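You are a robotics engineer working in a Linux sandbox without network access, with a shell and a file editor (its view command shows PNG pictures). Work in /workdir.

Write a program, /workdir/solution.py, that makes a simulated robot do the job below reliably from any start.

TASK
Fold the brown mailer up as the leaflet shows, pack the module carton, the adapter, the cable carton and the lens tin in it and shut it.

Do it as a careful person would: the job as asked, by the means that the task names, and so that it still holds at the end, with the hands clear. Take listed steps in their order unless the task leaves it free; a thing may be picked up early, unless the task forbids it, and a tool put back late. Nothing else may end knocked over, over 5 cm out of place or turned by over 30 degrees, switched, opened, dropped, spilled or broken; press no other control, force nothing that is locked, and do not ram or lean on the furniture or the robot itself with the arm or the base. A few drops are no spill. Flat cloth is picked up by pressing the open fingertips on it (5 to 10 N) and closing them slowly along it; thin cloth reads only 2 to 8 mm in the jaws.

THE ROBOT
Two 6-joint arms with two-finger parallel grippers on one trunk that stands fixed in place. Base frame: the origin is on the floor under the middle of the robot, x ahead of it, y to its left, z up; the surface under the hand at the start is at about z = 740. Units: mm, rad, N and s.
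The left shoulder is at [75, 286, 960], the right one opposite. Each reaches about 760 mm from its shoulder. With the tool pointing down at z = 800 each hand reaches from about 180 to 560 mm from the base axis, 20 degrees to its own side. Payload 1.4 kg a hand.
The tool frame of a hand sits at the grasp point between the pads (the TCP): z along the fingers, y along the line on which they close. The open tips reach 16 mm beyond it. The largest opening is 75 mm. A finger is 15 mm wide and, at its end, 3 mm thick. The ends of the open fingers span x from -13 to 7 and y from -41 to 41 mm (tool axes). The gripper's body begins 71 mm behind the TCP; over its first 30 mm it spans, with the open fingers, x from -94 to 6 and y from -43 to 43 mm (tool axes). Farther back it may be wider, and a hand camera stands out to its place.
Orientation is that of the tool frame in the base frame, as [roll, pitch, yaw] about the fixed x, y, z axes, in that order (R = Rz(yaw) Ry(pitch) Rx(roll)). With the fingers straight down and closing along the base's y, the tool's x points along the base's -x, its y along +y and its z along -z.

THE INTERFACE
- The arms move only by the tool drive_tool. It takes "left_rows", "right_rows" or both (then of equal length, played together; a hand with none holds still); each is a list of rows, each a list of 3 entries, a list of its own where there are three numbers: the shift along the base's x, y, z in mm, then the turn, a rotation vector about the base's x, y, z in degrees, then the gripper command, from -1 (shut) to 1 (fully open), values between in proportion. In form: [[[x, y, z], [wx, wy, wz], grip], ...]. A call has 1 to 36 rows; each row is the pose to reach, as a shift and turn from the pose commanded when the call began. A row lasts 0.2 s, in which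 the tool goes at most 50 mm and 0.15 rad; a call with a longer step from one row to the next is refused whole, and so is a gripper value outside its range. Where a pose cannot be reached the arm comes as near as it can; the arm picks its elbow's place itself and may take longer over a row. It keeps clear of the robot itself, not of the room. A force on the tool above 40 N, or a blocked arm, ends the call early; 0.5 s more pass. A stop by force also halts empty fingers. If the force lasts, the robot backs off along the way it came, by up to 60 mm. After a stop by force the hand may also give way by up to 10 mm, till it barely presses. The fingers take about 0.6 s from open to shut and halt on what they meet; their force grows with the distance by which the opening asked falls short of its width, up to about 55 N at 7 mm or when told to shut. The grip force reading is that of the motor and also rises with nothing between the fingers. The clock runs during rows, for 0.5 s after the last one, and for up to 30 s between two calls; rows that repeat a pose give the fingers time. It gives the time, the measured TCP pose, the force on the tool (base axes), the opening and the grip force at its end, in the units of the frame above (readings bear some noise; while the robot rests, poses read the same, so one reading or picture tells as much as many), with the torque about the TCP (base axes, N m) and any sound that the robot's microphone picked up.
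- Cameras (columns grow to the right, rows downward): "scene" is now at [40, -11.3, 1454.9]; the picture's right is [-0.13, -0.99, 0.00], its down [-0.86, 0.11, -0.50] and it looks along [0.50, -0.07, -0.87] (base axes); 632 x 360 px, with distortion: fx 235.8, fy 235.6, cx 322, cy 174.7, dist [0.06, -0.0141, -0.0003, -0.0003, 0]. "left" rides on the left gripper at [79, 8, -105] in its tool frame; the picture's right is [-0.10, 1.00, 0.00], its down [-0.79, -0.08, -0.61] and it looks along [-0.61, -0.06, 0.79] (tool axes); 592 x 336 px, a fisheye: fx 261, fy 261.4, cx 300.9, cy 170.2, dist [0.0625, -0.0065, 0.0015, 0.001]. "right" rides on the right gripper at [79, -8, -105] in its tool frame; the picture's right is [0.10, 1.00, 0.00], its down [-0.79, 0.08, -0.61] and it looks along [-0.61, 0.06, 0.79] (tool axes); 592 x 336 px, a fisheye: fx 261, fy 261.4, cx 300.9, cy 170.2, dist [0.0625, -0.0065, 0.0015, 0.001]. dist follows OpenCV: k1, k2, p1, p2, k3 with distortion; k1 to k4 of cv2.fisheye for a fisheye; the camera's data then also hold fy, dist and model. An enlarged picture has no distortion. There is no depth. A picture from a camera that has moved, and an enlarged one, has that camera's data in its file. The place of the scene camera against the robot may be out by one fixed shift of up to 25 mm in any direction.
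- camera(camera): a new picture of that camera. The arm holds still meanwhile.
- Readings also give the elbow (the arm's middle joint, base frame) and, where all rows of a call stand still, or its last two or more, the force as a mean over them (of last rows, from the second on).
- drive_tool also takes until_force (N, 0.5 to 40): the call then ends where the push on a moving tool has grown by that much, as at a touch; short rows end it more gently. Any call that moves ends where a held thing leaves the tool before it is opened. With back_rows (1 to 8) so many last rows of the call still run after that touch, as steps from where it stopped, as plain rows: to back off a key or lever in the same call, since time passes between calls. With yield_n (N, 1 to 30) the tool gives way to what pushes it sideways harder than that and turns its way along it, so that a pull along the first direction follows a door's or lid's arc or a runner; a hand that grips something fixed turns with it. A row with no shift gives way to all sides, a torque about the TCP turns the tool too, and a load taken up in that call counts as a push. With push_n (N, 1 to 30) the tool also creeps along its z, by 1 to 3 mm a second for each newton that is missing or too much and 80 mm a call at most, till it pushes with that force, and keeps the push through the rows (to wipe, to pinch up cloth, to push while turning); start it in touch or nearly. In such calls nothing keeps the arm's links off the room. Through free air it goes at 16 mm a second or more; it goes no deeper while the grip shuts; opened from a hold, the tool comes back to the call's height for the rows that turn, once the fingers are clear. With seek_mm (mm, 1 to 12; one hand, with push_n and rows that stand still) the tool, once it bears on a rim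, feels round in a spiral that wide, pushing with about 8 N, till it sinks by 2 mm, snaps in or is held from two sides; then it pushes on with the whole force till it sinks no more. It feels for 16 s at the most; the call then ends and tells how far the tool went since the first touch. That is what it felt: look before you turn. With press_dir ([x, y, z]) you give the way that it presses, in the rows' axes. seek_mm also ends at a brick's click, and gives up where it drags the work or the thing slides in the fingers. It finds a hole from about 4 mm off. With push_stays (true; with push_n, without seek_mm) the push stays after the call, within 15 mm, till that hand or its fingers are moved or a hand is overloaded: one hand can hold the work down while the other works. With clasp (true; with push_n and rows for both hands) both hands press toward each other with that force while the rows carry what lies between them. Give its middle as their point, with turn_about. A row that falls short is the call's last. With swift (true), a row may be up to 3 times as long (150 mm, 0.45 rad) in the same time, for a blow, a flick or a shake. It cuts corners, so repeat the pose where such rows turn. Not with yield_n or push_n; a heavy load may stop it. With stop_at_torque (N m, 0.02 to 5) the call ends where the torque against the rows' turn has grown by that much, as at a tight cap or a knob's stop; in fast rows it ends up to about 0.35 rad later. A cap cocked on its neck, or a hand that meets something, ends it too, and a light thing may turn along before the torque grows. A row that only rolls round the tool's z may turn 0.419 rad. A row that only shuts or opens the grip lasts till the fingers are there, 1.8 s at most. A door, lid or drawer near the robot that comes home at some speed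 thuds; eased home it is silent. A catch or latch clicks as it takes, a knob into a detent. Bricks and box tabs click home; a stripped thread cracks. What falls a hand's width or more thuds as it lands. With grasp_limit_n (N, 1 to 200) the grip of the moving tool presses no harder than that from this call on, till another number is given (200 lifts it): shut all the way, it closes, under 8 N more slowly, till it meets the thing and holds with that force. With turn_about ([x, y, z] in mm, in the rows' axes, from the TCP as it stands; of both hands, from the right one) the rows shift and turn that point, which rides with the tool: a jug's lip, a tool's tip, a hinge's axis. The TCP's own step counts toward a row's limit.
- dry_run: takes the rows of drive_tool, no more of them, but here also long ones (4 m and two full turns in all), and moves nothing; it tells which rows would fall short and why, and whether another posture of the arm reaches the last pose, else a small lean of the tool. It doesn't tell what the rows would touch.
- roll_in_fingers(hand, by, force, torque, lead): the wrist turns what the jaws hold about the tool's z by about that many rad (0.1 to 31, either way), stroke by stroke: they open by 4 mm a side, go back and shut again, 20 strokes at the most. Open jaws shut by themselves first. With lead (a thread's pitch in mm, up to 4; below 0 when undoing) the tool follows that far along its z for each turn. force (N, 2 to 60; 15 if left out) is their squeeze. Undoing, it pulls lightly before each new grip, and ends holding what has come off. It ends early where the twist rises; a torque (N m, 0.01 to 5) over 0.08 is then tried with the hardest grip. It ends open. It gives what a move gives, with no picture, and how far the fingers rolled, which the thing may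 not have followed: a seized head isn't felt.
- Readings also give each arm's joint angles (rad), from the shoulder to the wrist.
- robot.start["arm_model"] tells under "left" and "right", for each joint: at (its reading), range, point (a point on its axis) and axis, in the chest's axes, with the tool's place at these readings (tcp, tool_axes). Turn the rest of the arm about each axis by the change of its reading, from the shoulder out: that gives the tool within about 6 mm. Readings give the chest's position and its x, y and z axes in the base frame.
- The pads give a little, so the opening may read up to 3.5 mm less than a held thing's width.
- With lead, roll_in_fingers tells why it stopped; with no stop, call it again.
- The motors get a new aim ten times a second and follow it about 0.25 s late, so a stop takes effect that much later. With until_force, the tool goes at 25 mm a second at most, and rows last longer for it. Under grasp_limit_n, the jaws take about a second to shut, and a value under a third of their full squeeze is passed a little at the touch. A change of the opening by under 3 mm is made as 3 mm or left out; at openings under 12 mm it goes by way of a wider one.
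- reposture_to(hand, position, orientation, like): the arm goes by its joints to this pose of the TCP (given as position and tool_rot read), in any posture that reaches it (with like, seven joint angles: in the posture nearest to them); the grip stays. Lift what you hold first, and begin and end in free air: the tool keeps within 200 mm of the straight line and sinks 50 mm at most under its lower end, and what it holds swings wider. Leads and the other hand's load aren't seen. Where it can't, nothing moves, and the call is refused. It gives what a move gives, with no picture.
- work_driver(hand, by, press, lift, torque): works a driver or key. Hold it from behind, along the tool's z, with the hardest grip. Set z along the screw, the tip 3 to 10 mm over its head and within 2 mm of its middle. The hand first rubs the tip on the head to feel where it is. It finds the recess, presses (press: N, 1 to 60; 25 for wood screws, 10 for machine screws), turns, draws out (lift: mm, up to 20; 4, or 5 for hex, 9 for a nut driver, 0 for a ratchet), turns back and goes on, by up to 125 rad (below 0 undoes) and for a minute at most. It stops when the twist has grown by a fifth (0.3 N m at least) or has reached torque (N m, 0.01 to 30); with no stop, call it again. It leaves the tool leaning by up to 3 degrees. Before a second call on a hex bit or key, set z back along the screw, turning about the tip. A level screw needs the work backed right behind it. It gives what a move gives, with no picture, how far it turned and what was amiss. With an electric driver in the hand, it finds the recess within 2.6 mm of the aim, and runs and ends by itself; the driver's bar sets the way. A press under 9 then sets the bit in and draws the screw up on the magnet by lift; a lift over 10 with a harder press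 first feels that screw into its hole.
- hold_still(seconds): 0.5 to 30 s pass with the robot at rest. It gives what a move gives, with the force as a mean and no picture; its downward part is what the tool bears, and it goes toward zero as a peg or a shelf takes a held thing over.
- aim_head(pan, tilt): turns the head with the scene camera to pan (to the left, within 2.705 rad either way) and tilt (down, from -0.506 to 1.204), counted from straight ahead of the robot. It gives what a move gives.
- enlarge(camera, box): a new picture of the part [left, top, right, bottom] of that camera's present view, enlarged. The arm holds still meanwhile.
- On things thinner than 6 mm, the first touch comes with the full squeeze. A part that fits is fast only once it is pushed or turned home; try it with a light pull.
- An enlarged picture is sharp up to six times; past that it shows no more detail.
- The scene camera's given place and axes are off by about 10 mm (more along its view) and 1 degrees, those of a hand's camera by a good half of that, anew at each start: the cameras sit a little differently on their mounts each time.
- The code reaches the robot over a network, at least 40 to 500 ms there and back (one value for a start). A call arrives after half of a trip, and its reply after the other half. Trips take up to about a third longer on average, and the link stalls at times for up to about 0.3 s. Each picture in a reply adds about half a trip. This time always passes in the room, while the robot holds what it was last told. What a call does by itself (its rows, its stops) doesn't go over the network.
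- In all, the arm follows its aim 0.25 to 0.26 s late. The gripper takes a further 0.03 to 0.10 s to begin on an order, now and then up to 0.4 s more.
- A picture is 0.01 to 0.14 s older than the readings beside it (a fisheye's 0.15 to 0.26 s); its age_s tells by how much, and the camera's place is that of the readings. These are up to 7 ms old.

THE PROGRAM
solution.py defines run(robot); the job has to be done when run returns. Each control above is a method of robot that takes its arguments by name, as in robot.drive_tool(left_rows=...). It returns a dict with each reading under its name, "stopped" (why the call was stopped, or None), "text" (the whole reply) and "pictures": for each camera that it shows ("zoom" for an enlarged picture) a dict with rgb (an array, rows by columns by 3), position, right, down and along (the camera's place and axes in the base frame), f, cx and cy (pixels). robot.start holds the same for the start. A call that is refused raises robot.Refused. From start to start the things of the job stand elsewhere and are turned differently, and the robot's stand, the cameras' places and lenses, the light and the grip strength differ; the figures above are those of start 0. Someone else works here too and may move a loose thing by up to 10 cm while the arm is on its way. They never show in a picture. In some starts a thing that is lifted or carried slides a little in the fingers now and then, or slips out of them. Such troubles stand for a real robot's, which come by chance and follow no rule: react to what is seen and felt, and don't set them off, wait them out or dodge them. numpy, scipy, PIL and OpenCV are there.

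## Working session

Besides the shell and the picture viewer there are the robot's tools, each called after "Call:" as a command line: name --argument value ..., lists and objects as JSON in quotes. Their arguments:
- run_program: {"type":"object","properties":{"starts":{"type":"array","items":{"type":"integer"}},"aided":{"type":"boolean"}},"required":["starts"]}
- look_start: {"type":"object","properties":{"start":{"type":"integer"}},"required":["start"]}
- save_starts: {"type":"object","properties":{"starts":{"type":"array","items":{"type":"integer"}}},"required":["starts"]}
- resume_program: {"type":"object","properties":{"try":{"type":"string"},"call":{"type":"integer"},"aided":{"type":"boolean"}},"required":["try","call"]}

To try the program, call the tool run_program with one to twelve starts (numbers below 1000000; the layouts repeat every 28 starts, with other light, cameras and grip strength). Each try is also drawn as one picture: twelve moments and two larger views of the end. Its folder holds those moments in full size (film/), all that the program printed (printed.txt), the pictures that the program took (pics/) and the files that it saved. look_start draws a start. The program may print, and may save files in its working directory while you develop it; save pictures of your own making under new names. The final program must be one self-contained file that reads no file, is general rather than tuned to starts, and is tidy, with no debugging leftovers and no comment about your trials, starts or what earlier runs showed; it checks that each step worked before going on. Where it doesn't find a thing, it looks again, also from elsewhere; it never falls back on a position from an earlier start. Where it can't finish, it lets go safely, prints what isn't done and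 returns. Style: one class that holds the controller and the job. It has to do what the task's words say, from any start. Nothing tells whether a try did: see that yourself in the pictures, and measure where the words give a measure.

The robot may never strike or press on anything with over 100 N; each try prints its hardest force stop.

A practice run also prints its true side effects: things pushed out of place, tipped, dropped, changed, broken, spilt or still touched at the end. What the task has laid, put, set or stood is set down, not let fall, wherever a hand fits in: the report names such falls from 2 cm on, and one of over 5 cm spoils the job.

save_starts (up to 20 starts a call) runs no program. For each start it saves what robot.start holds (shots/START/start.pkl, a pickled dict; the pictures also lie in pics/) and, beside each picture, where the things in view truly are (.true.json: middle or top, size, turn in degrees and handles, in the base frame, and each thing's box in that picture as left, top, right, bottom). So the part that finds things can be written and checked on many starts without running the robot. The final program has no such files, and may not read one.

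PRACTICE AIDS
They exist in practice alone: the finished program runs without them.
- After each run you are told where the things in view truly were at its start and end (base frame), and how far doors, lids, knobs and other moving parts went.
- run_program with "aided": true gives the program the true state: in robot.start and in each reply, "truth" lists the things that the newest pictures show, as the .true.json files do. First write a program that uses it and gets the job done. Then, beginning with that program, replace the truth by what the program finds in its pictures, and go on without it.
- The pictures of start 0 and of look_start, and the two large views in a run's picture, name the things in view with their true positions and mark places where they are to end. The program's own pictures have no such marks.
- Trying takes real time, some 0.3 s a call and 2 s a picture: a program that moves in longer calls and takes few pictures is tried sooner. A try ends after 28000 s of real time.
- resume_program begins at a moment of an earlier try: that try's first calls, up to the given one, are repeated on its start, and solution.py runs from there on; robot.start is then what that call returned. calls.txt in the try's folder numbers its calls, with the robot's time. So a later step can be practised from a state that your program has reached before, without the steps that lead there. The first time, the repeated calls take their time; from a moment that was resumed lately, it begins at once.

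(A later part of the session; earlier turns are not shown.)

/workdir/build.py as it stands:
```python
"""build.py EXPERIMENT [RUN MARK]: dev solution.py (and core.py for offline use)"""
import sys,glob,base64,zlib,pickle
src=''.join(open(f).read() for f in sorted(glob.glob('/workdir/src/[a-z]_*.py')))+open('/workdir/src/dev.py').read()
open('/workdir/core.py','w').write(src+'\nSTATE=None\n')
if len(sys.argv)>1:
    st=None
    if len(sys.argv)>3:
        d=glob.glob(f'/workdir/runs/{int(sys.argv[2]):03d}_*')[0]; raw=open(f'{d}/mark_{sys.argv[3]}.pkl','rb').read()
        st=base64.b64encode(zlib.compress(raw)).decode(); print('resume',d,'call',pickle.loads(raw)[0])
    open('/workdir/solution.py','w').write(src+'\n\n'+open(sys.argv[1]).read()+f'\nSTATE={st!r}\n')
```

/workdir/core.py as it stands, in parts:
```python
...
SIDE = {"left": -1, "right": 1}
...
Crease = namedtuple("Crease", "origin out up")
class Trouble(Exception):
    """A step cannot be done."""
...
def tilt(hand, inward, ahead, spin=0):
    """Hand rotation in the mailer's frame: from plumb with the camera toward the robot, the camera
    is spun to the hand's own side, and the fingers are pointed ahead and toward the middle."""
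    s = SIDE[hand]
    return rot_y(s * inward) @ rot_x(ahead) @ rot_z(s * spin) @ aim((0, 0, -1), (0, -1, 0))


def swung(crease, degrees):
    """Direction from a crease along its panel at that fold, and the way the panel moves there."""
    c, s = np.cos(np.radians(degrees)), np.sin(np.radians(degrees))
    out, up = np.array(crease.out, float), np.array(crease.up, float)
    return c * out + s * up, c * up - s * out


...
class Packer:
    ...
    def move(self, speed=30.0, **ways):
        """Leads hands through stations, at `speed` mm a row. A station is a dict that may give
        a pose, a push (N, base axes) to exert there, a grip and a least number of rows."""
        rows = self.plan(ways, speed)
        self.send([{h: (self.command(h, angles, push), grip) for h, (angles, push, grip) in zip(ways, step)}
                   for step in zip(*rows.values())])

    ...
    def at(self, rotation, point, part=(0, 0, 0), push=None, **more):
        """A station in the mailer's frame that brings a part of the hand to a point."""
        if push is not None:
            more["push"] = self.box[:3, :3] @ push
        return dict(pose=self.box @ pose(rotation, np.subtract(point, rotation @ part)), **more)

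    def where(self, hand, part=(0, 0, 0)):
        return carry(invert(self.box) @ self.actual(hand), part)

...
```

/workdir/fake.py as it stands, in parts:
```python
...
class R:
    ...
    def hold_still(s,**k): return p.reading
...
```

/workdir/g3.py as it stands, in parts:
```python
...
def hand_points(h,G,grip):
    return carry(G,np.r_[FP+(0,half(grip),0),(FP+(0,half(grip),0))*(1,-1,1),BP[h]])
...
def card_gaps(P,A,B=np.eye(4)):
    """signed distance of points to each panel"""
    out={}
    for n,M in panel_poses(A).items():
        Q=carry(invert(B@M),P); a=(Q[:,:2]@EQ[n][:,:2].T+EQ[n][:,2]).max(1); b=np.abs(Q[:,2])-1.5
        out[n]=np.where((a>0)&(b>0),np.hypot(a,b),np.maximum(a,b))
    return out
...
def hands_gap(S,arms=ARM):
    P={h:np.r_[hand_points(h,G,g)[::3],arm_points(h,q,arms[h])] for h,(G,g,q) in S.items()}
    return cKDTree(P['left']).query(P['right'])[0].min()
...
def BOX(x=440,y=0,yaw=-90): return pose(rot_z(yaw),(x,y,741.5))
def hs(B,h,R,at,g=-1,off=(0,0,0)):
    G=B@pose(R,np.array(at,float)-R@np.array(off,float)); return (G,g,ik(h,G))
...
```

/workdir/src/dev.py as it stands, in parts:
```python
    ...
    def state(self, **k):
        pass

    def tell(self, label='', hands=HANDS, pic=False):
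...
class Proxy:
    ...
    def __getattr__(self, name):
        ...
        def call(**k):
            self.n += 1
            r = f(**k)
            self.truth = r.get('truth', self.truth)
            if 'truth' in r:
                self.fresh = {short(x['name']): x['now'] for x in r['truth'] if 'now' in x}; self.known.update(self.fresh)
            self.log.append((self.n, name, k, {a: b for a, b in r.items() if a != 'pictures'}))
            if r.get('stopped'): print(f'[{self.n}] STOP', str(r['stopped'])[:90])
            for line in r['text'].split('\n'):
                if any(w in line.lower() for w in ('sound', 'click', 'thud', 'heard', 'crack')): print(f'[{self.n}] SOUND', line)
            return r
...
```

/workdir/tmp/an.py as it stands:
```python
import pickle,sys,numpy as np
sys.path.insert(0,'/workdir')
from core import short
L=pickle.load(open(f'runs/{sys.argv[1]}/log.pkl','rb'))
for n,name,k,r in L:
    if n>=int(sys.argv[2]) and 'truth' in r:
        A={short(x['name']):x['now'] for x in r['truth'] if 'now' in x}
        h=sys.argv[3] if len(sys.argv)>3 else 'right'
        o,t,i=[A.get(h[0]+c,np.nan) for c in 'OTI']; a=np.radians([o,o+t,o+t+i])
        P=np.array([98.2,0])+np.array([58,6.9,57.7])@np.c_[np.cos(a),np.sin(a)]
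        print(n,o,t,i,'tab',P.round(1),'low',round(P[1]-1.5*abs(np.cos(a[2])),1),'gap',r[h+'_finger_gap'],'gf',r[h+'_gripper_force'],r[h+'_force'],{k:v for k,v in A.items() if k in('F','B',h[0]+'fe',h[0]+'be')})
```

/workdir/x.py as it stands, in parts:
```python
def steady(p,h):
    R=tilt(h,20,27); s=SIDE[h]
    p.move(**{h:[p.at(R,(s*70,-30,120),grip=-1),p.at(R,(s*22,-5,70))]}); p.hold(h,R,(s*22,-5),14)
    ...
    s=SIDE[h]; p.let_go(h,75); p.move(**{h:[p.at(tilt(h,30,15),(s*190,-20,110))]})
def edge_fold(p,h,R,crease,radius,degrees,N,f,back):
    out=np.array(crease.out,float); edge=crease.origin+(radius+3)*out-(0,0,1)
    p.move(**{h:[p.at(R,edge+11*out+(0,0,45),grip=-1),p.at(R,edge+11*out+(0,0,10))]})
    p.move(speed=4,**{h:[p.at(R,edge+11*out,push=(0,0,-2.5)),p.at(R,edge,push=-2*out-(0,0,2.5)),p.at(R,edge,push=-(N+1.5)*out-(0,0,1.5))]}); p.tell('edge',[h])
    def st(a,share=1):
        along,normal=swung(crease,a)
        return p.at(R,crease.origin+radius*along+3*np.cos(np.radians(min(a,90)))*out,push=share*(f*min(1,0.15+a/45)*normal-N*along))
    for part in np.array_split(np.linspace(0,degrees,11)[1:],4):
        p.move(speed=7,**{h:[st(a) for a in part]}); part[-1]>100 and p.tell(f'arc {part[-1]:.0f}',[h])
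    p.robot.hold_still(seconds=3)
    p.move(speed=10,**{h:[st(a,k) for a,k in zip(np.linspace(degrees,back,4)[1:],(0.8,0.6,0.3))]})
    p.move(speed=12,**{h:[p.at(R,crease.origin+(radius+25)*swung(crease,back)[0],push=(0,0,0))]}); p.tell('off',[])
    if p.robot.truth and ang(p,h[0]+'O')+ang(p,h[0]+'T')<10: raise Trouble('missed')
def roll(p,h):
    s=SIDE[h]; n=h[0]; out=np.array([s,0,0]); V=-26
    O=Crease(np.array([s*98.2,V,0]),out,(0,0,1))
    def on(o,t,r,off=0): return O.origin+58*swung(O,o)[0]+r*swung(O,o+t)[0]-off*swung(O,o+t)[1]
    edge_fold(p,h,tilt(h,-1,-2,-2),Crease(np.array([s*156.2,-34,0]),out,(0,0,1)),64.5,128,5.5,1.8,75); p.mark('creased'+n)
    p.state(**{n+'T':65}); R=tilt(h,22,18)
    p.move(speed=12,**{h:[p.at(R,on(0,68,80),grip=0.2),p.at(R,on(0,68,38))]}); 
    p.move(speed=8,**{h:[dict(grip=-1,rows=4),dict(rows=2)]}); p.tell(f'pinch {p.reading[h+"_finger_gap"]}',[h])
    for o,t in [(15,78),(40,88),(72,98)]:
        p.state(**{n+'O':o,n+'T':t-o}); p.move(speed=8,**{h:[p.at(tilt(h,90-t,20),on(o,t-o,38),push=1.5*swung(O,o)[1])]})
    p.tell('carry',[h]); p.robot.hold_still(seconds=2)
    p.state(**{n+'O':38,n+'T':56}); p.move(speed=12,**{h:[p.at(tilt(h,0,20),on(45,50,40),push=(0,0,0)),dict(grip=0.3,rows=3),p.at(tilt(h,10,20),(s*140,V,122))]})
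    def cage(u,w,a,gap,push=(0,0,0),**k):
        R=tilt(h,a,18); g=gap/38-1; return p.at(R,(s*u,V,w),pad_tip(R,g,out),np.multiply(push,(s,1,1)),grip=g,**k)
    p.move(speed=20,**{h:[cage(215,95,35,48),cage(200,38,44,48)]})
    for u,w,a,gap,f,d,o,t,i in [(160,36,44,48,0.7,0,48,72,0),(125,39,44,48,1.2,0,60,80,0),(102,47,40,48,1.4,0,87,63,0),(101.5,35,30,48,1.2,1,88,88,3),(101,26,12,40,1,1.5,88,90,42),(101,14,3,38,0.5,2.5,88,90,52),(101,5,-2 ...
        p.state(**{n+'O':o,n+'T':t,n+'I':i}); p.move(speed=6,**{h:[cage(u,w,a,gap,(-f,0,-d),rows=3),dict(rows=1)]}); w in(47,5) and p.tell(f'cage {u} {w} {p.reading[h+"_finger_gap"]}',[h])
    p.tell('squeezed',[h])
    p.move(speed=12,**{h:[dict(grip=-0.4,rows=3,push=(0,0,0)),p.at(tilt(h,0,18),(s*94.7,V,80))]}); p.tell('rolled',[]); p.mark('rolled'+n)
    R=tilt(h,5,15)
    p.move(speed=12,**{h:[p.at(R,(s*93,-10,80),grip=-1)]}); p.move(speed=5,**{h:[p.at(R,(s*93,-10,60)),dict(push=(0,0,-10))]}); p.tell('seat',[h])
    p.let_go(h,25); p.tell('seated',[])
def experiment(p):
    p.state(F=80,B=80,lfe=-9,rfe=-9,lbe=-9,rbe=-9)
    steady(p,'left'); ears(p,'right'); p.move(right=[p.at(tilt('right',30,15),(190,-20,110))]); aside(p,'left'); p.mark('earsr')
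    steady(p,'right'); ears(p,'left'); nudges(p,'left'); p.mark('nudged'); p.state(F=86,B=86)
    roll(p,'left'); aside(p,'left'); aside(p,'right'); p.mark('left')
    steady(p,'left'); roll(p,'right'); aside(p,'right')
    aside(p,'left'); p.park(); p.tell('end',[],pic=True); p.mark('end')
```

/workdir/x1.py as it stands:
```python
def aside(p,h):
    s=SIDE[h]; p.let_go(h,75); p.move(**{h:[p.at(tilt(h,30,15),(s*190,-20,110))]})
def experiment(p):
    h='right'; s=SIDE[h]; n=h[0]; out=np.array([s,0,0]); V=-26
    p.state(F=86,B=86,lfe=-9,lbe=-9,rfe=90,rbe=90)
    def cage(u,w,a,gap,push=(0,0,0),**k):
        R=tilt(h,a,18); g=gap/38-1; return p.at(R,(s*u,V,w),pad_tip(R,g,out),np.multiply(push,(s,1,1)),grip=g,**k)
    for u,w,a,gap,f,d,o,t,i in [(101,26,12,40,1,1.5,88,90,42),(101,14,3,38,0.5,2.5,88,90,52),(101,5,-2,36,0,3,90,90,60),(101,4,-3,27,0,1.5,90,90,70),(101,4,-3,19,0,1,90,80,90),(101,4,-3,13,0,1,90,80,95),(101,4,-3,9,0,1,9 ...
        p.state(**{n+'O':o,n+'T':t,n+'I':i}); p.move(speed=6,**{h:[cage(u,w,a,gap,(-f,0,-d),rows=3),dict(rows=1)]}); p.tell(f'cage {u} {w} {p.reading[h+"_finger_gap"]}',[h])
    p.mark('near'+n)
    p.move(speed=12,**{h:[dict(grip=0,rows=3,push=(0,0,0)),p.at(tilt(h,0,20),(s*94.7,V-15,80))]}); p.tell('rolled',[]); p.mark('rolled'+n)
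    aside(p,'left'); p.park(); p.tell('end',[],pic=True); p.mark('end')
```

Call:
resume_program --try "runs/024_start4" --call 88 --aided true

```text
start 4: the program ran to its end; ended at 465 s after 137 calls; force stops 0; side effects: none; picture: runs/042_start4/film.png
truly, at the start (base frame, mm): brown mailer middle [469.0, -13.0, 741.0], turned -95.0 degrees; module carton middle [560.0, 412.0, 752.0], turned -91.0 degrees; brown mailer inside top [473.0, -14.0, 743.0], turned -95.0 degrees; adapter middle [460.0, 298.0, 749.0], turned -128.0 degrees; cable carton middle [516.0, -383.0, 748.0], turned 75.0 degrees; lens tin middle [606.0, -279.0, 750.0], turned -121.0 degrees; brown mailer left front ear middle [395.0, 113.0, 741.0], turned to -0.0 degrees (shut 90.0, open 0.0); brown mailer left inner wall middle [486.0, 177.0, 741.0], turned to 0.0 degrees (shut 90.0, open 0.0); brown mailer left wall top middle [483.0, 146.0, 741.0], turned to 0.0 degrees (shut 90.0, open 0.0); brown mailer left outer wall middle [480.0, 114.0, 741.0], turned to -0.0 degrees (shut 90.0, open 0.0); brown mailer front wall middle [384.0, -6.0, 741.0], turned to 0.0 degrees (shut 90.0, open 0.0); brown mailer left back ear middle [563.0, 98.0, 741.0], turned to 0.0 degrees (shut 90.0, open 0.0); brown mailer back wall middle [554.0, -21.0, 741.0], turned to -0.0 degrees (shut 90.0, open 0.0); brown mailer right front ear middle [374.0, -125.0, 741.0], turned to -0.0 degrees (shut 90.0, open 0.0); brown mailer left lid wing middle [648.0, 79.0, 741.0], turned to 0.0 degrees (shut 90.0, open 0.0); brown mailer right inner wall middle [451.0, -204.0, 741.0], turned to 0.0 degrees (shut 90.0, open 0.0)
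truly, at the end (base frame, mm): brown mailer middle [419.0, -16.0, 741.0], turned -90.0 degrees; module carton middle [560.0, 412.0, 752.0], turned -91.0 degrees; brown mailer inside top [423.0, -16.0, 743.0], turned -90.0 degrees; adapter middle [460.0, 298.0, 749.0], turned -128.0 degrees; cable carton middle [516.0, -383.0, 748.0], turned 75.0 degrees; lens tin middle [606.0, -279.0, 750.0], turned -121.0 degrees; power lead middle [455.0, 507.0, 742.0]; power lead middle [455.0, 602.0, 742.0]; brown mailer right wall top middle [419.0, -111.0, 801.0], turned to 69.6 degrees (shut 90.0, open 0.0); brown mailer right front ear middle [385.0, -111.0, 771.0], turned to 89.5 degrees (shut 90.0, open 0.0); brown mailer right lid wing middle [481.0, -124.0, 855.0], turned to 0.0 degrees (shut 90.0, open 0.0); brown mailer left wall top middle [418.0, 119.0, 790.0], turned to 43.6 degrees (shut 90.0, open 0.0); brown mailer right outer wall middle [419.0, -114.0, 771.0], turned to 89.8 degrees (shut 90.0, open 0.0); brown mailer right inner wall middle [419.0, -107.0, 773.0], turned to 108.7 degrees (shut 90.0, open 0.0); brown mailer left inner wall middle [418.0, 92.0, 801.0], turned to 69.5 degrees (shut 90.0, open 0.0); brown mailer left front ear middle [384.0, 82.0, 771.0], turned to 83.4 degrees (shut 90.0, open 0.0)
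truly, parts that move: brown mailer left front ear turns from 90 (shut) to 0 (open) degrees: -0 at the start, -9.1 to 145.8 on the way, 83.4 at the end; brown mailer left inner wall turns from 90 (shut) to 0 (open) degrees: 0 at the start, 0 to 118.3 on the way, 69.5 at the end; brown mailer left wall top turns from 90 (shut) to 0 (open) degrees: 0 at the start, 0 to 71.5 on the way, 43.6 at the end; brown mailer left outer wall turns from 90 (shut) to 0 (open) degrees: -0 at the start, -0 to 91.3 on the way, 50.1 at the end; brown mailer front wall turns from 90 (shut) to 0 (open) degrees: 0 at the start, 0 to 92.4 on the way, 84.5 at the end; brown mailer left back ear turns from 90 (shut) to 0 (open) degrees: 0 at the start, -8.9 to 154.3 on the way, 88.2 at the end; brown mailer back wall turns from 90 (shut) to 0 (open) degrees: -0 at the start, -0 to 92 on the way, 84.6 at the end; brown mailer right front ear turns from 90 (shut) to 0 (open) degrees: -0 at the start, -9.1 to 151.1 on the way, 89.5 at the end
be=87 rfe=86
MARK creasedl call 151 clock 315.8
[153] pinch 2.1: lI=9 lT=58 | l at[-169,-26,34] err[2,0,-2] F[1,1,1]
[156] carry: lI=1 lO=62 lT=35 lfe=85 box[419,-15,742] -89 t1 | l at[-116,-26,89] err[-5,0,-4] F[-3,0,-1]
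[162] cage 102 47 49.1: F=84 lI=6 lO=87 lT=59 lfe=89 box[418,-15,741] -89 t0 | l at[-80,-24,65] err[3,2,3] F[-2,-1,-1]
[166] cage 101 5 34.3: B=78 lI=100 lO=90 lT=53 lbe=92 box[419,-15,741] -89 t0 | l at[-80,-20,15] err[3,6,11] F[-2,-3,7]
[167] STOP stopped in row 4 (left hand): the held thing left the tool; the commanded pose is now the 
[168] STOP stopped in row 3 (left hand): the held thing left the tool; the commanded pose is now the 
[170] STOP stopped in row 4 (left hand): the held thing left the tool; the commanded pose is now the 
[173] STOP stopped in row 4 (left hand): the held thing left the tool; the commanded pose is now the 
[174] squeezed: B=82 lI=118 lT=61 lbe=90 | l at[-93,-19,7] err[4,7,4] F[-6,-4,2]
[175] rolled: B=82 F=84 lI=70 lO=51 lT=44 lbe=88 lfe=84 rbe=87 rfe=86
MARK rolledl call 175 clock 362.6
[177] seat: lI=73 lT=46 | l at[-94,-12,60] err[-1,-2,0] F[-3,-5,12]
[178] seated: B=82 F=84 lI=70 lO=51 lT=44 lbe=88 lfe=83 rbe=87 rfe=86
MARK left call 182 clock 376.6
[187] edge: lI=71 | r at[222,-39,-2] err[-1,-5,-1] F[7,-4,3]
[190] arc 102: rI=12 rT=89 | r at[151,-42,52] err[8,-8,-11] F[1,1,3]
[191] arc 128: rI=10 rO=2 rT=100 | r at[143,-37,43] err[27,-3,-8] F[4,1,3]
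[194] off: B=82 F=84 lI=71 lO=51 lT=45 lbe=88 lfe=83 rI=4 rT=56 rfe=86
MARK creasedr call 194 clock 404.2
[196] pinch 2.2: rI=6 rT=62 | r at[171,-31,30] err[1,-5,-5] F[0,-1,1]
[199] carry: rI=-1 rO=64 rT=37 box[419,-16,741] -90 t0 | r at[117,-34,86] err[6,-8,-7] F[4,-3,-1]
[205] cage 102 47 49.1: rI=6 rO=80 rT=73 | r at[89,-28,60] err[5,-2,-3] F[2,0,-1]
[209] cage 101 5 35.4: B=85 rI=72 rO=89 rT=89 rbe=89 rfe=89 | r at[88,-29,4] err[5,-3,0] F[1,0,4]
[212] STOP stopped in row 4 (right hand): the held thing left the tool; the commanded pose is now the
[214] STOP stopped in row 2 (right hand): the held thing left the tool; the commanded pose is now the
[215] squeezed: rI=110 rO=90 rT=70 | r at[97,-27,4] err[0,-1,1] F[-2,1,0]
[216] rolled: B=85 F=84 lI=72 lO=50 lbe=88 lfe=83 rI=109 rO=90 rT=70 rfe=90
MARK rolledr call 216 clock 447.3
[218] seat:  | r at[94,-12,61] err[1,-2,1] F[-1,0,11]
[219] seated: B=85 F=84 lI=72 lbe=88 lfe=83 rI=109 rO=90 rT=70 rfe=90
[225] end: lI=70 lT=44 lfe=83 rI=109 rO=90 rT=70 rfe=90
MARK end call 225 clock 464.1
real time 214 cpu 2
```

```bash
cd /workdir && head -22 runs/042_start4/printed.txt | cut -c1-200; sed -i 's/r\[h+._finger_gap.\]/r.get(h+"_finger_gap")/; s/r\[h+._gripper_force.\],r\[h+._force.\]/r.get(h+"_gripper_force")/; s/57.7/58.8/; s/n>=int(sys.argv\[2\])/int(sys.argv[2].split("-")[0])<=n<=int(sys.argv[2].split("-")[1])/' tmp/an.py; python3 tmp/an.py 042_start4 209-219;  python3 tmp/an.py 041_start4 145-149; python3 tmp/an.py 042_start4 162-175 left
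```

```text
[101] be: B=78 F=84 lbe=-9 lfe=-9 rbe=87 rfe=-9 box[418,-15,741] -89 t0
[110] fe: B=78 F=78 lbe=-9 lfe=-9 rbe=87 rfe=87
MARK earsr call 113 clock 237.3
[126] be: B=78 F=78 lbe=88 lfe=-9 rbe=87 rfe=86
[135] fe: B=78 F=77 lbe=88 lfe=83 rbe=87 rfe=86
[142] left B: B=87 F=86 L=5 lbe=88 rbe=87 rfe=86
MARK nudged call 142 clock 293.8
[144] edge:  | l at[-219,-35,-1] err[5,-1,0] F[-7,-1,1]
[147] arc 102: B=84 lI=13 lO=2 lT=69 box[419,-15,741] -89 t0 | l at[-163,-30,65] err[-21,4,2] F[-9,-3,7]
[148] arc 128: B=76 lT=71 | l at[-162,-13,61] err[-46,21,11] F[-14,-5,10]
[151] off: B=76 F=86 lI=4 lO=0 lT=42 lbe=88 lfe=83 rbe=87 rfe=86
MARK creasedl call 151 clock 315.8
[153] pinch 2.1: lI=9 lT=58 | l at[-169,-26,34] err[2,0,-2] F[1,1,1]
[156] carry: lI=1 lO=62 lT=35 lfe=85 box[419,-15,742] -89 t1 | l at[-116,-26,89] err[-5,0,-4] F[-3,0,-1]
[162] cage 102 47 49.1: F=84 lI=6 lO=87 lT=59 lfe=89 box[418,-15,741] -89 t0 | l at[-80,-24,65] err[3,2,3] F[-2,-1,-1]
[166] cage 101 5 34.3: B=78 lI=100 lO=90 lT=53 lbe=92 box[419,-15,741] -89 t0 | l at[-80,-20,15] err[3,6,11] F[-2,-3,7]
[167] STOP stopped in row 4 (left hand): the held thing left the tool; the commanded pose is now the 
[168] STOP stopped in row 3 (left hand): the held thing left the tool; the commanded pose is now the 
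[170] STOP stopped in row 4 (left hand): the held thing left the tool; the commanded pose is now the 
[173] STOP stopped in row 4 (left hand): the held thing left the tool; the commanded pose is now the 
[174] squeezed: B=82 lI=118 lT=61 lbe=90 | l at[-93,-19,7] err[4,7,4] F[-6,-4,2]
[175] rolled: B=82 F=84 lI=70 lO=51 lT=44 lbe=88 lfe=84 rbe=87 rfe=86
209 88.8 89.2 71.6 tab [72.   3.1] low 2.6 gap 35.4 gf 0.0 {'rfe': 89.3, 'F': 84.7, 'rbe': 89.3, 'B': 84.8}
210 90.4 83.7 80.3 tab [75.1  2.1] low 1.7 gap 26.0 gf 9.0 {'rfe': 90.0, 'F': 84.7, 'rbe': 90.0, 'B': 84.7}
211 90.2 72.7 98.3 tab [82.4  1.9] low 1.7 gap 19.0 gf 5.1 {'rfe': 89.7, 'F': 84.6, 'rbe': 89.7, 'B': 84.7}
212 90.3 68.9 108.6 tab [89.2  1.7] low 1.6 gap 12.5 gf 3.5 {'rfe': 89.8, 'F': 84.6, 'rbe': 89.8, 'B': 84.6}
213 90.1 69.2 108.5 tab [89.4  1.7] low 1.6 gap 12.5 gf 3.4 {'rfe': 89.6, 'F': 84.6, 'rbe': 89.6, 'B': 84.6}
214 90.3 69.5 110.5 tab [91.7  1.6] low 1.6 gap 9.8 gf 5.4 {'rfe': 89.8, 'F': 84.6, 'rbe': 89.8, 'B': 84.6}
215 90.3 69.7 110.3 tab [91.7  1.6] low 1.6 gap 9.7 gf 5.1 {'rfe': 89.8, 'F': 84.5, 'rbe': 89.8, 'B': 84.6}
216 89.8 69.5 108.9 tab [90.1  1.7] low 1.6 gap 22.7 gf 0.1 {'F': 84.5, 'rfe': 89.5, 'B': 84.6}
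217 89.8 69.5 108.9 tab [90.1  1.7] low 1.6 gap 0.0 gf 40.3 {'F': 84.5, 'rfe': 89.5, 'B': 84.6, 'rbe': 89.5}
218 89.8 69.6 108.8 tab [90.1  1.7] low 1.6 gap 0.0 gf 39.9 {'rfe': 89.5, 'F': 84.5, 'rbe': 89.5, 'B': 84.6}
219 89.8 69.5 108.8 tab [90.   1.7] low 1.6 gap 0.0 gf 39.5 {'F': 84.5, 'rfe': 89.5, 'B': 84.6}
145 89.5 72.8 99.3 tab [83.5  1.9] low 1.7 gap 18.1 gf 4.8 {'rfe': 89.5, 'F': 85.9, 'rbe': 89.5, 'B': 85.9}
146 89.7 69.7 106.9 tab [88.3  1.7] low 1.7 gap 13.4 gf 3.4 {'rfe': 89.5, 'F': 85.8, 'rbe': 89.5, 'B': 85.9}
147 90.2 70.7 109.4 tab [91.8  1.5] low 1.5 gap 9.7 gf 5.5 {'rfe': 89.7, 'F': 85.8, 'rbe': 89.7, 'B': 85.9}
148 89.6 80.5 98.7 tab [90.6  0.4] low 0.4 gap 37.2 gf 0.0 {'F': 87.6, 'rfe': 89.5, 'B': 87.6, 'rbe': 89.5}
149 89.6 80.5 98.7 tab [90.6  0.4] low 0.4 gap 37.2 gf 0.1 {'rfe': 89.5, 'F': 87.7, 'B': 87.6, 'rbe': 89.5}
162 86.7 59.4 6.1 tab [43.8 89.2] low 87.8 gap 49.1 gf 0.4 {'lfe': 89.0, 'F': 84.0, 'lbe': 88.5, 'B': 76.2}
163 90.5 68.0 17.0 tab [32.7 65.1] low 63.6 gap 49.1 gf 0.0 {'lfe': 90.4, 'F': 84.0, 'lbe': 99.1, 'B': 76.9}
164 91.3 60.1 61.1 tab [41.2 29.7] low 28.4 gap 39.6 gf 1.5 {'lfe': 100.0, 'F': 83.7, 'lbe': 98.0, 'B': 77.5}
165 90.7 55.4 87.1 tab [56.5 14.8] low 13.9 gap 37.0 gf 1.6 {'lfe': 93.7, 'F': 83.7, 'lbe': 94.4, 'B': 77.7}
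166 90.2 52.8 99.7 tab [65.5  9.9] low 9.2 gap 34.3 gf 2.7 {'lfe': 89.8, 'F': 83.7, 'lbe': 92.3, 'B': 78.1}
167 89.3 50.8 109.8 tab [73.4  7.2] low 6.7 gap 27.0 gf 4.6 {'lfe': 89.4, 'F': 83.7, 'lbe': 89.3, 'B': 78.9}
168 89.3 53.7 108.8 tab [75.   6.3] low 5.8 gap 26.7 gf 2.8 {'lfe': 89.4, 'F': 83.7, 'lbe': 89.4, 'B': 79.5}
169 89.4 55.2 108.5 tab [76.1  5.7] low 5.3 gap 26.5 gf 0.8 {'lfe': 89.4, 'F': 83.7, 'lbe': 89.4, 'B': 79.9}
170 89.7 58.1 112.9 tab [83.2  3.6] low 3.4 gap 18.5 gf 3.4 {'lfe': 89.5, 'F': 83.7, 'lbe': 89.6, 'B': 80.5}
171 89.7 59.2 112.3 tab [83.6  3.5] low 3.2 gap 18.2 gf 2.8 {'lfe': 89.5, 'F': 83.7, 'lbe': 89.5, 'B': 80.9}
172 90.2 61.1 116.3 tab [89.5  2.6] low 2.5 gap 12.6 gf 1.0 {'lfe': 89.7, 'F': 83.7, 'lbe': 89.8, 'B': 81.5}
173 90.4 61.6 118.1 tab [91.8  2.4] low 2.4 gap 8.4 gf 52.1 {'lfe': 89.9, 'F': 83.6, 'lbe': 89.9, 'B': 81.8}
174 90.4 61.4 118.3 tab [91.8  2.5] low 2.5 gap 8.4 gf 52.4 {'lfe': 89.9, 'F': 83.6, 'lbe': 89.9, 'B': 81.8}
175 51.3 43.6 69.5 tab [77.2 68. ] low 66.5 gap 22.8 gf 0.0 {'F': 83.6, 'lfe': 83.5, 'B': 82.0, 'lbe': 87.9}
```

```bash
cd /workdir && python3 - <<'E'
s=open('x.py').read()
s=s.replace("tilt(h,-1,-2,-2),Crease(np.array([s*156.2,-34,0])","tilt(h,-1,-2,-22),Crease(np.array([s*156.2,-34,0])")
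s=s.replace(",(101,4,-3,13,0,1,90,80,95),(101,4,-3,9,0,1,90,90,90)]",",(101,4,-3,13,0,1,90,80,95),(102.5,14,-8,13,0,-1,90,90,90),(102.5,2,-8,13,0,3,90,90,90)]")
s=s.replace("w in(47,5) and","w in(47,5,14,2) and").replace("    p.tell('squeezed',[h])\n","")
open('x.py','w').write(s)
a=s.index("    steady(p,'left'); ears"); b=s.index("    roll(p,'left')")
s=s[:a]+"    p.state(F=86,B=86,lfe=85,rfe=85,lbe=85,rbe=85)\n"+s[b:]
open('x1.py','w').write(s)
E
sed -i "s/if r.get('stopped'): print/if r.get('stopped') and 'left the tool' not in str(r['stopped']): print/" src/dev.py
python3 build.py x1.py 42 nudged && python3 fake.py v | cut -c1-220 | head -12
```

```text
resume /workdir/runs/042_start4 call 142
0 l10 [0.2 0.7 1.8 0.8 1.6 0.6]  l: r:floor=-1.4(z0) table=1.4  hands 199 cmd 239 body 96
1 l11 [0.2 0.7 1.8 0.7 1.6 0.6]  l:lI=0.4(z-3) table=0.3  r:floor=-1.4(z0) table=1.4  hands 188 cmd 205 body 96
2 l9 [0.2 0.7 1.7 0.9 1.6 0.6]  l: r:floor=-1.4(z0) table=1.4  hands 178 cmd 200 body 96
3 l9 [0.3 0.7 1.6 1.  1.6 0.7]  l: r:floor=-1.4(z0) table=1.4  hands 147 cmd 172 body 96
4 l6 [0.4 0.7 1.6 1.  1.6 0.8]  l:lW=-0.3(z-83)  r:floor=-1.4(z0) table=1.4  hands 120 cmd 152 body 96
5 l6 [0.5 0.7 1.5 1.  1.6 0.8]  l:lW=-1.5(z-82)  r:floor=-1.4(z0) table=1.4  hands 91 cmd 135 body 93
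6 l9 [0.3 0.7 1.6 1.  1.6 0.7]  l: r:floor=-1.4(z0) table=1.4  hands 149 cmd 185 body 96
7 l3 [0.3 0.6 1.6 1.  1.6 0.7]  l: r:floor=-1.4(z0) table=1.4  hands 163 cmd 195 body 96
8 l10 [0.2 0.4 2.2 0.2 1.3 0.3]  l: r:floor=-1.4(z0) table=1.4  hands 158 cmd 193 body 96
9 l6 [0.2 0.4 2.2 0.2 1.3 0.3]  l:lI=-1.5(z-12)  r:floor=-1.4(z0) table=1.4  hands 170 cmd 212 body 96
10 l3 [0.3 0.4 2.1 0.3 1.5 0.4]  l:lI=-1.5(z-0)  r:floor=-1.4(z0) table=1.4  hands 151 cmd 184 body 96
11 l4 [0.5 0.4 2.  0.5 1.7 0.5]  l:lI=-1.5(z-0)  r:floor=-1.4(z0) table=1.4  hands 126 cmd 152 body 96
```

```bash
cd /workdir && cat > t1.py <<'E'
from g3 import *
B=BOX(418,-15,-90); A=dict(F=86,B=90,lfe=85,rfe=85,lbe=85,rbe=85)
for h,o in(('left','right'),('right','left')):
  s=SIDE[h]; out=np.array([s,0,0])
  H=hs(B,o,tilt(o,20,27),(-s*22,-5,0))
  for spin in(-2,-22,-45,-60,-75,-90):
    for v in(-34,-42):
      c=Crease(np.array([s*156.2,v,0]),out,(0,0,1)); w=99; hg=999; q6=0
      for a in(0,60,90,110,128):
        S=hs(B,h,tilt(h,-1,-2,spin),c.origin+64.5*swung(c,a)[0]-out*4*(a>90))
        if S[2] is None: q6=9; continue
        w=min(w,card_gaps(hand_points(h,S[0],-1),A,B)[h[0]+'W'].min()); hg=min(hg,hands_gap({h:S,o:H})); q6=max(q6,abs(S[2][5]))
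      print(h,spin,v,'wing %.0f hands %.0f q6 %.2f'%(w,hg,q6))
E
python3 t1.py
```

```text
left -2 -34 wing -1 hands 87 q6 0.53
left -2 -42 wing -1 hands 87 q6 0.54
left -22 -34 wing -1 hands 89 q6 0.86
left -22 -42 wing -1 hands 89 q6 0.86
left -45 -34 wing 1 hands 96 q6 1.24
left -45 -42 wing 6 hands 96 q6 1.24
left -60 -34 wing 19 hands 75 q6 1.49
left -60 -42 wing 26 hands 80 q6 1.50
left -75 -34 wing 33 hands 57 q6 1.75
left -75 -42 wing 41 hands 60 q6 1.76
left -90 -34 wing 45 hands 95 q6 9.00
left -90 -42 wing 53 hands 95 q6 9.00
right -2 -34 wing -1 hands 87 q6 0.47
right -2 -42 wing -1 hands 87 q6 0.48
right -22 -34 wing -1 hands 89 q6 0.79
right -22 -42 wing -1 hands 89 q6 0.80
right -45 -34 wing 1 hands 95 q6 1.17
right -45 -42 wing 6 hands 97 q6 1.17
right -60 -34 wing 19 hands 74 q6 1.42
right -60 -42 wing 26 hands 78 q6 1.43
right -75 -34 wing 33 hands 58 q6 1.68
right -75 -42 wing 41 hands 60 q6 1.69
right -90 -34 wing 42 hands 54 q6 1.95
right -90 -42 wing 50 hands 54 q6 1.96
```

```bash
cd /workdir && python3 - <<'E'
for f in('x.py','x1.py'):
    s=open(f).read()
    s=s.replace("tilt(h,-1,-2,-22),Crease(np.array([s*156.2,-34,0])","tilt(h,-1,-2,-62),Crease(np.array([s*156.2,-30,0])")
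    s=s.replace("edge=crease.origin+(radius+3)*out-(0,0,1)","side=np.abs(out@R[:,:2])@(6,3); edge=crease.origin+(radius+side)*out-(0,0,1)")
    s=s.replace("3*np.cos(np.radians(min(a,90)))*out","(side-3+3*np.cos(np.radians(min(a,90))))*out").replace("part[-1]>100 and ","")
    open(f,'w').write(s)
E
python3 build.py x1.py 42 nudged && python3 fake.py
```

```text
resume /workdir/runs/042_start4 call 142
ok 74
```

Call:
resume_program --try "runs/042_start4" --call 142 --aided true

```text
start 4: the program ran to its end; ended at 463 s after 80 calls; force stops 0; side effects: none; picture: runs/043_start4/film.png
truly, at the start (base frame, mm): brown mailer middle [469.0, -13.0, 741.0], turned -95.0 degrees; module carton middle [560.0, 412.0, 752.0], turned -91.0 degrees; brown mailer inside top [473.0, -14.0, 743.0], turned -95.0 degrees; adapter middle [460.0, 298.0, 749.0], turned -128.0 degrees; cable carton middle [516.0, -383.0, 748.0], turned 75.0 degrees; lens tin middle [606.0, -279.0, 750.0], turned -121.0 degrees; brown mailer left front ear middle [395.0, 113.0, 741.0], turned to -0.0 degrees (shut 90.0, open 0.0); brown mailer left inner wall middle [486.0, 177.0, 741.0], turned to 0.0 degrees (shut 90.0, open 0.0); brown mailer left wall top middle [483.0, 146.0, 741.0], turned to 0.0 degrees (shut 90.0, open 0.0); brown mailer left outer wall middle [480.0, 114.0, 741.0], turned to -0.0 degrees (shut 90.0, open 0.0); brown mailer front wall middle [384.0, -6.0, 741.0], turned to 0.0 degrees (shut 90.0, open 0.0); brown mailer left back ear middle [563.0, 98.0, 741.0], turned to 0.0 degrees (shut 90.0, open 0.0); brown mailer back wall middle [554.0, -21.0, 741.0], turned to -0.0 degrees (shut 90.0, open 0.0); brown mailer right front ear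 middle [374.0, -125.0, 741.0], turned to -0.0 degrees (shut 90.0, open 0.0); brown mailer left lid wing middle [648.0, 79.0, 741.0], turned to 0.0 degrees (shut 90.0, open 0.0); brown mailer right inner wall middle [451.0, -204.0, 741.0], turned to 0.0 degrees (shut 90.0, open 0.0)
truly, at the end (base frame, mm): brown mailer middle [419.0, -16.0, 741.0], turned -89.0 degrees; module carton middle [560.0, 412.0, 752.0], turned -91.0 degrees; brown mailer inside top [423.0, -15.0, 743.0], turned -89.0 degrees; adapter middle [460.0, 298.0, 749.0], turned -128.0 degrees; cable carton middle [516.0, -383.0, 748.0], turned 75.0 degrees; lens tin middle [606.0, -279.0, 750.0], turned -121.0 degrees; power lead middle [455.0, 507.0, 742.0]; brown mailer right inner wall middle [423.0, -207.0, 743.0], turned to -0.1 degrees (shut 90.0, open 0.0); brown mailer right wall top middle [422.0, -175.0, 742.0], turned to -0.2 degrees (shut 90.0, open 0.0); power lead middle [455.0, 602.0, 742.0]; brown mailer right front ear middle [390.0, -113.0, 769.0], turned to 85.9 degrees (shut 90.0, open 0.0); brown mailer right lid wing middle [479.0, -123.0, 855.0], turned to 0.0 degrees (shut 90.0, open 0.0); brown mailer right outer wall middle [422.0, -143.0, 742.0], turned to 0.9 degrees (shut 90.0, open 0.0); brown mailer left lid wing middle [475.0, 94.0, 855.0], turned to -1.3 degrees (shut 90.0, open 0.0); brown mailer left wall top middle [418.0, 80.0, 800.0], turned to 84.0 degrees (shut 90.0, open 0.0); brown mailer left front ear middle [387.0, 79.0, 769.0], turned to 89.5 degrees (shut 90.0, open 0.0)
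truly, parts that move: brown mailer left front ear turns from 90 (shut) to 0 (open) degrees: -0 at the start, -9.1 to 145.8 on the way, 89.5 at the end; brown mailer left inner wall turns from 90 (shut) to 0 (open) degrees: 0 at the start, -1.7 to 107.7 on the way, 95.2 at the end; brown mailer left wall top turns from 90 (shut) to 0 (open) degrees: 0 at the start, 0 to 111.1 on the way, 84 at the end; brown mailer left outer wall turns from 90 (shut) to 0 (open) degrees: -0 at the start, -0 to 90.4 on the way, 89.5 at the end; brown mailer front wall turns from 90 (shut) to 0 (open) degrees: 0 at the start, 0 to 92.4 on the way, 91.3 at the end; brown mailer left back ear turns from 90 (shut) to 0 (open) degrees: 0 at the start, -8.9 to 154.3 on the way, 89.5 at the end; brown mailer back wall turns from 90 (shut) to 0 (open) degrees: -0 at the start, -0 to 92 on the way, 88.1 at the end; brown mailer right front ear turns from 90 (shut) to 0 (open) degrees: -0 at the start, -9.1 to 151.1 on the way, 85.9 at the end
[-211,-29,41] err[2,1,1] F[-6,0,1]
[146] arc 77: lO=1 lT=69 | l at[-169,-29,59] err[6,2,-4] F[-4,-4,1]
[147] arc 102: lI=12 lO=4 lT=86 box[419,-15,741] -89 t0 | l at[-152,-31,52] err[-6,-1,-11] F[-1,3,1]
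[148] arc 128: lO=0 lT=111 | l at[-139,-34,38] err[-19,-4,-13] F[-2,-1,2]
[151] off: B=87 F=86 lI=4 lT=62 lfe=83 rbe=87 rfe=86
MARK creasedl call 151 clock 316.9
[153] pinch 2.1: lI=6 | l at[-167,-29,33] err[3,-3,-2] F[0,-1,0]
[156] carry: lI=-2 lO=64 lT=36 lfe=85 box[418,-15,742] -89 t1 | l at[-114,-29,89] err[-3,-3,-4] F[-3,1,1]
[162] cage 102 47 49.1: F=84 lI=4 lO=83 lT=67 lfe=88 box[418,-15,741] -89 t0 | l at[-83,-24,64] err[0,2,1] F[-3,-1,0]
[165] cage 101 14 35.8: F=86 lI=51 lO=90 lT=96 lfe=93 box[419,-15,741] -89 t0 | l at[-79,-22,18] err[3,4,3] F[-2,-2,4]
[166] cage 101 5 35.7: lI=58 lT=98 | l at[-80,-24,4] err[3,2,0] F[-1,0,3]
[171] cage 102.5 14 13.2: lI=106 lT=74 lbe=90 lfe=90 | l at[-93,-25,7] err[3,1,-6] F[-1,-1,-4]
[172] SOUND heard: click, click
[172] cage 102.5 2 13.3: lI=100 lT=80 | l at[-94,-25,6] err[2,1,5] F[-1,0,7]
[173] rolled: B=88 F=88 lI=98 lO=90 lT=81 lbe=90 lfe=90 rbe=87 rfe=86
MARK rolledl call 173 clock 361.3
[175] seat: lI=96 lT=84 lW=-2 | l at[-92,-5,61] err[1,5,1] F[-3,-2,11]
[176] seated: B=87 F=88 lI=96 lO=90 lT=84 lW=-2 lbe=90 lfe=90 rbe=87 rfe=86
MARK left call 180 clock 375.6
[185] edge:  | r at[224,-34,-2] err[-3,-4,-1] F[6,0,2]
[186] arc 38:  | r at[198,-36,39] err[-14,-6,-1] F[2,-4,0]
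[187] arc 77:  | r at[166,-32,57] err[-9,-2,-6] F[1,-1,-1]
[188] arc 102:  | r at[149,-37,49] err[3,-7,-14] F[1,-2,0]
[189] arc 128:  | r at[137,-37,34] err[17,-7,-17] F[0,0,0]
[192] off: B=88 F=88 lI=96 lO=90 lT=84 lbe=90 lfe=90 rfe=86
MARK creasedr call 192 clock 404.1
[194] pinch 0.0:  | r at[174,-32,29] err[4,-6,-6] F[0,1,0]
[197] carry:  | r at[105,-28,91] err[-6,-2,-2] F[2,-3,-1]
[203] cage 102 47 49.0:  | r at[83,-28,64] err[0,-2,1] F[0,2,0]
[206] cage 101 14 39.1:  | r at[84,-31,9] err[2,-5,-6] F[2,-1,1]
[207] cage 101 5 35.8:  | r at[86,-29,4] err[3,-3,-1] F[2,-2,5]
[211] cage 102.5 14 14.4:  | r at[99,-30,11] err[3,-4,-2] F[1,-2,1]
[212] cage 102.5 2 14.3:  | r at[98,-28,4] err[2,-2,3] F[1,0,8]
[213] rolled: B=88 F=88 lI=95 lO=90 lT=84 lbe=90 lfe=90 rbe=86 rfe=86
MARK rolledr call 213 clock 446.1
[215] seat: F=91 | r at[99,-14,52] err[6,-4,-8] F[-1,2,10]
[216] seated: B=88 F=91 lI=95 lO=90 lT=84 lbe=90 lfe=90 rbe=86 rfe=86
[222] end: lT=84 lfe=90 rfe=86 box[419,-16,741] -89 t0
MARK end call 222 clock 462.9
real time 111 cpu 2
```

```bash
cd /workdir && python3 - <<'E'
s=open('x.py').read()
a=s.index("def edge_fold"); b=s.index("def roll")
s=s[:a]+'''def edge_fold(p,h,R,crease,radius,degrees,N,f,back,first=10):
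    out=np.array(crease.out,float); side=np.abs(out@R[:,:2])@(6,3); edge=crease.origin+(radius+side)*out-(0,0,1)
    def st(a,share=1):
        along,normal=swung(crease,a)
        return p.at(R,crease.origin+radius*along+(side-3+3*np.cos(np.radians(min(a,90))))*out,push=share*(f*min(1,0.15+a/45)*normal-np.interp(a,(10,35),(first,N))*along))
    for attempt in range(3):
        p.move(**{h:[p.at(R,edge+11*out+(0,0,45),grip=-1,push=(0,0,0)),p.at(R,edge+11*out+(0,0,10))]})
        p.move(speed=4,**{h:[p.at(R,edge+11*out,push=(0,0,-2.5)),p.at(R,edge,push=-2*out-(0,0,2.5)),p.at(R,edge,push=-first*out-(0,0,1.5))]}); p.tell('edge',[h])
        p.move(speed=4,**{h:[st(a) for a in (5,10,16,22)]}); arm=p.where(h)-crease.origin-side*out; r=np.hypot(arm@out,arm[2]); p.tell(f'start r={r:.1f}',[h])
        if r>radius-9: break
    for part in np.array_split(np.linspace(22,degrees,9)[1:],2):
        p.move(speed=7,**{h:[st(a) for a in part]}); p.tell(f'arc {part[-1]:.0f}',[h])
    p.robot.hold_still(seconds=3)
    p.move(speed=10,**{h:[st(a,k) for a,k in zip(np.linspace(degrees,back,4)[1:],(0.8,0.6,0.3))]})
    p.move(speed=12,**{h:[p.at(R,crease.origin+(radius+25)*swung(crease,back)[0],push=(0,0,0))]}); p.tell('off',[])
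'''+s[b:]
s=s.replace("w in(47,5,14,2) and","w in(47,2) and")
open('x.py','w').write(s)
a=s.index("    steady(p,'left'); ears"); b=s.index("    steady(p,'left'); roll")
s=s[:a]+"    p.state(F=86,B=86,lfe=90,rfe=85,lbe=90,rbe=85,lO=90,lT=90,lI=90)\n"+s[b:]
open('x1.py','w').write(s)
E
python3 build.py x1.py 43 left && python3 fake.py
```

```text
resume /workdir/runs/043_start4 call 180
ok 38
```

Call:
resume_program --try "runs/043_start4" --call 180 --aided true

```text
start 4: the program ran to its end; ended at 464 s after 41 calls; force stops 0; side effects: none; picture: runs/044_start4/film.png
truly, at the start (base frame, mm): brown mailer middle [469.0, -13.0, 741.0], turned -95.0 degrees; module carton middle [560.0, 412.0, 752.0], turned -91.0 degrees; brown mailer inside top [473.0, -14.0, 743.0], turned -95.0 degrees; adapter middle [460.0, 298.0, 749.0], turned -128.0 degrees; cable carton middle [516.0, -383.0, 748.0], turned 75.0 degrees; lens tin middle [606.0, -279.0, 750.0], turned -121.0 degrees; brown mailer left front ear middle [395.0, 113.0, 741.0], turned to -0.0 degrees (shut 90.0, open 0.0); brown mailer left inner wall middle [486.0, 177.0, 741.0], turned to 0.0 degrees (shut 90.0, open 0.0); brown mailer left wall top middle [483.0, 146.0, 741.0], turned to 0.0 degrees (shut 90.0, open 0.0); brown mailer left outer wall middle [480.0, 114.0, 741.0], turned to -0.0 degrees (shut 90.0, open 0.0); brown mailer front wall middle [384.0, -6.0, 741.0], turned to 0.0 degrees (shut 90.0, open 0.0); brown mailer left back ear middle [563.0, 98.0, 741.0], turned to 0.0 degrees (shut 90.0, open 0.0); brown mailer back wall middle [554.0, -21.0, 741.0], turned to -0.0 degrees (shut 90.0, open 0.0); brown mailer right front ear middle [374.0, -125.0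, 741.0], turned to -0.0 degrees (shut 90.0, open 0.0); brown mailer left lid wing middle [648.0, 79.0, 741.0], turned to 0.0 degrees (shut 90.0, open 0.0); brown mailer right inner wall middle [451.0, -204.0, 741.0], turned to 0.0 degrees (shut 90.0, open 0.0)
truly, at the end (base frame, mm): brown mailer middle [419.0, -15.0, 741.0], turned -89.0 degrees; module carton middle [560.0, 412.0, 752.0], turned -91.0 degrees; brown mailer inside top [423.0, -15.0, 743.0], turned -89.0 degrees; adapter middle [460.0, 298.0, 749.0], turned -128.0 degrees; cable carton middle [516.0, -383.0, 748.0], turned 75.0 degrees; lens tin middle [606.0, -279.0, 750.0], turned -121.0 degrees; power lead middle [455.0, 507.0, 742.0]; brown mailer right inner wall middle [423.0, -207.0, 744.0], turned to -1.0 degrees (shut 90.0, open 0.0); brown mailer right wall top middle [422.0, -175.0, 742.0], turned to 4.4 degrees (shut 90.0, open 0.0); power lead middle [455.0, 602.0, 742.0]; brown mailer right front ear middle [390.0, -112.0, 769.0], turned to 86.6 degrees (shut 90.0, open 0.0); brown mailer right lid wing middle [479.0, -123.0, 855.0], turned to 0.0 degrees (shut 90.0, open 0.0); brown mailer right outer wall middle [422.0, -143.0, 742.0], turned to 0.0 degrees (shut 90.0, open 0.0); brown mailer left lid wing middle [475.0, 94.0, 855.0], turned to -1.3 degrees (shut 90.0, open 0.0); brown mailer left wall top middle [418.0, 80.0, 800.0], turned to 84.0 degrees (shut 90.0, open 0.0); brown mailer left front ear middle [387.0, 79.0, 769.0], turned to 89.5 degrees (shut 90.0, open 0.0)
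truly, parts that move: brown mailer left front ear turns from 90 (shut) to 0 (open) degrees: -0 at the start, -0 to 94 on the way, 89.5 at the end; brown mailer left inner wall turns from 90 (shut) to 0 (open) degrees: 0 at the start, -1.7 to 107.7 on the way, 95.3 at the end; brown mailer left wall top turns from 90 (shut) to 0 (open) degrees: 0 at the start, 0 to 111.1 on the way, 84 at the end; brown mailer left outer wall turns from 90 (shut) to 0 (open) degrees: -0 at the start, -0 to 90.4 on the way, 89.5 at the end; brown mailer front wall turns from 90 (shut) to 0 (open) degrees: 0 at the start, 0 to 91.3 on the way, 91.3 at the end; brown mailer left back ear turns from 90 (shut) to 0 (open) degrees: 0 at the start, 0 to 90 on the way, 89.5 at the end; brown mailer back wall turns from 90 (shut) to 0 (open) degrees: -0 at the start, -0 to 88.1 on the way, 88.1 at the end; brown mailer right front ear turns from 90 (shut) to 0 (open) degrees: -0 at the start, -0 to 93.9 on the way, 86.6 at the end
[185] edge:  | r at[223,-33,-2] err[-4,-3,-1] F[8,-3,3]
[186] start r=61.3: rI=7 rO=4 rT=7 | r at[221,-34,20] err[-2,-4,-4] F[7,-1,0]
[187] arc 75: rI=-1 rT=4 | r at[167,-32,54] err[-10,-2,-8] F[2,-1,-1]
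[188] arc 128: rO=0 | r at[137,-37,33] err[17,-7,-17] F[1,-1,1]
[191] off: B=88 F=88 lI=96 lO=90 lT=84 lbe=90 lfe=90 rT=4 rfe=86
MARK creasedr call 191 clock 404.8
[193] pinch 0.0:  | r at[175,-32,27] err[4,-6,-8] F[0,0,1]
[196] carry:  | r at[106,-28,92] err[-5,-2,-1] F[3,-3,-1]
[202] cage 102 47 49.0:  | r at[81,-30,61] err[-2,-4,-1] F[0,0,-2]
[211] cage 102.5 2 12.7:  | r at[97,-27,4] err[1,-1,3] F[-1,2,9]
[212] rolled: B=88 F=88 lI=95 lO=90 lT=84 lbe=90 lfe=90 rbe=86 rfe=86
MARK rolledr call 212 clock 447.1
[214] seat: F=91 | r at[98,-14,52] err[5,-4,-8] F[-1,3,11]
[215] seated: B=88 F=91 lI=95 lO=90 lT=84 lbe=90 lfe=90 rbe=86 rfe=87
[221] end: lT=84 lfe=90 rT=4 rfe=87
MARK end call 221 clock 463.8
real time 56 cpu 1
```

```bash
cd /workdir && python3 - <<'E'
s=open('x.py').read()
a=s.index("def edge_fold"); b=s.index("def roll")
s=s[:a]+'''def edge_fold(p,h,crease,radius,degrees,N,f,back,first=7):
    out=np.array(crease.out,float); R=tilt(h,-1,-2,-2); edge=crease.origin+(radius+3)*out-(0,0,1)
    def st(a,share=1):
        along,normal=swung(crease,a)
        return p.at(tilt(h,-1,-2,np.interp(a,(50,100),(-2,-62))),crease.origin+radius*along+3*np.cos(np.radians(min(a,90)))*out,push=share*(f*min(1,0.15+a/45)*normal-np.interp(a,(20,50),(first,N))*along))
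    for attempt in range(3):
        p.move(**{h:[p.at(R,edge+11*out+(0,0,45),grip=-1,push=(0,0,0)),p.at(R,edge+11*out+(0,0,10))]})
        p.move(speed=4,**{h:[p.at(R,edge+11*out,push=(0,0,-2.5)),p.at(R,edge,push=-2*out-(0,0,2.5)),p.at(R,edge,push=-(first+1)*out-(0,0,1.5))]}); p.tell('edge',[h])
        p.move(speed=7,**{h:[st(a) for a in (12,25,38,50)]}); arm=p.where(h)-crease.origin; r=np.hypot(arm@out,arm[2]); p.tell(f'start r={r:.1f}',[h])
        if r>radius-9: break
    for part in np.array_split(np.linspace(50,degrees,7)[1:],2):
        p.move(speed=7,**{h:[st(a) for a in part]}); p.tell(f'arc {part[-1]:.0f}',[h])
    p.robot.hold_still(seconds=3)
    p.move(speed=10,**{h:[st(a,k) for a,k in zip(np.linspace(degrees,back,4)[1:],(0.8,0.6,0.3))]})
    p.move(speed=12,**{h:[p.at(R,crease.origin+(radius+25)*swung(crease,back)[0],push=(0,0,0))]}); p.tell('off',[])
'''+s[b:]
s=s.replace("edge_fold(p,h,tilt(h,-1,-2,-62),","edge_fold(p,h,")
s=s.replace("""{p.reading[h+"_finger_gap"]}',[h])
    for o,t""","""{p.reading[h+"_finger_gap"]}',[h])
    if p.robot.truth and p.reading[h+"_finger_gap"]<1: raise Trouble('missed')
    for o,t""")
open('x.py','w').write(s)
a=s.index("    steady(p,'left'); ears"); b=s.index("    steady(p,'left'); roll")
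s=s[:a]+"    p.state(F=86,B=86,lfe=90,rfe=85,lbe=90,rbe=85,lO=90,lT=90,lI=90)\n"+s[b:]
open('x1.py','w').write(s)
E
python3 build.py x1.py 43 left && python3 fake.py
```

```text
resume /workdir/runs/043_start4 call 180
ok 38
```

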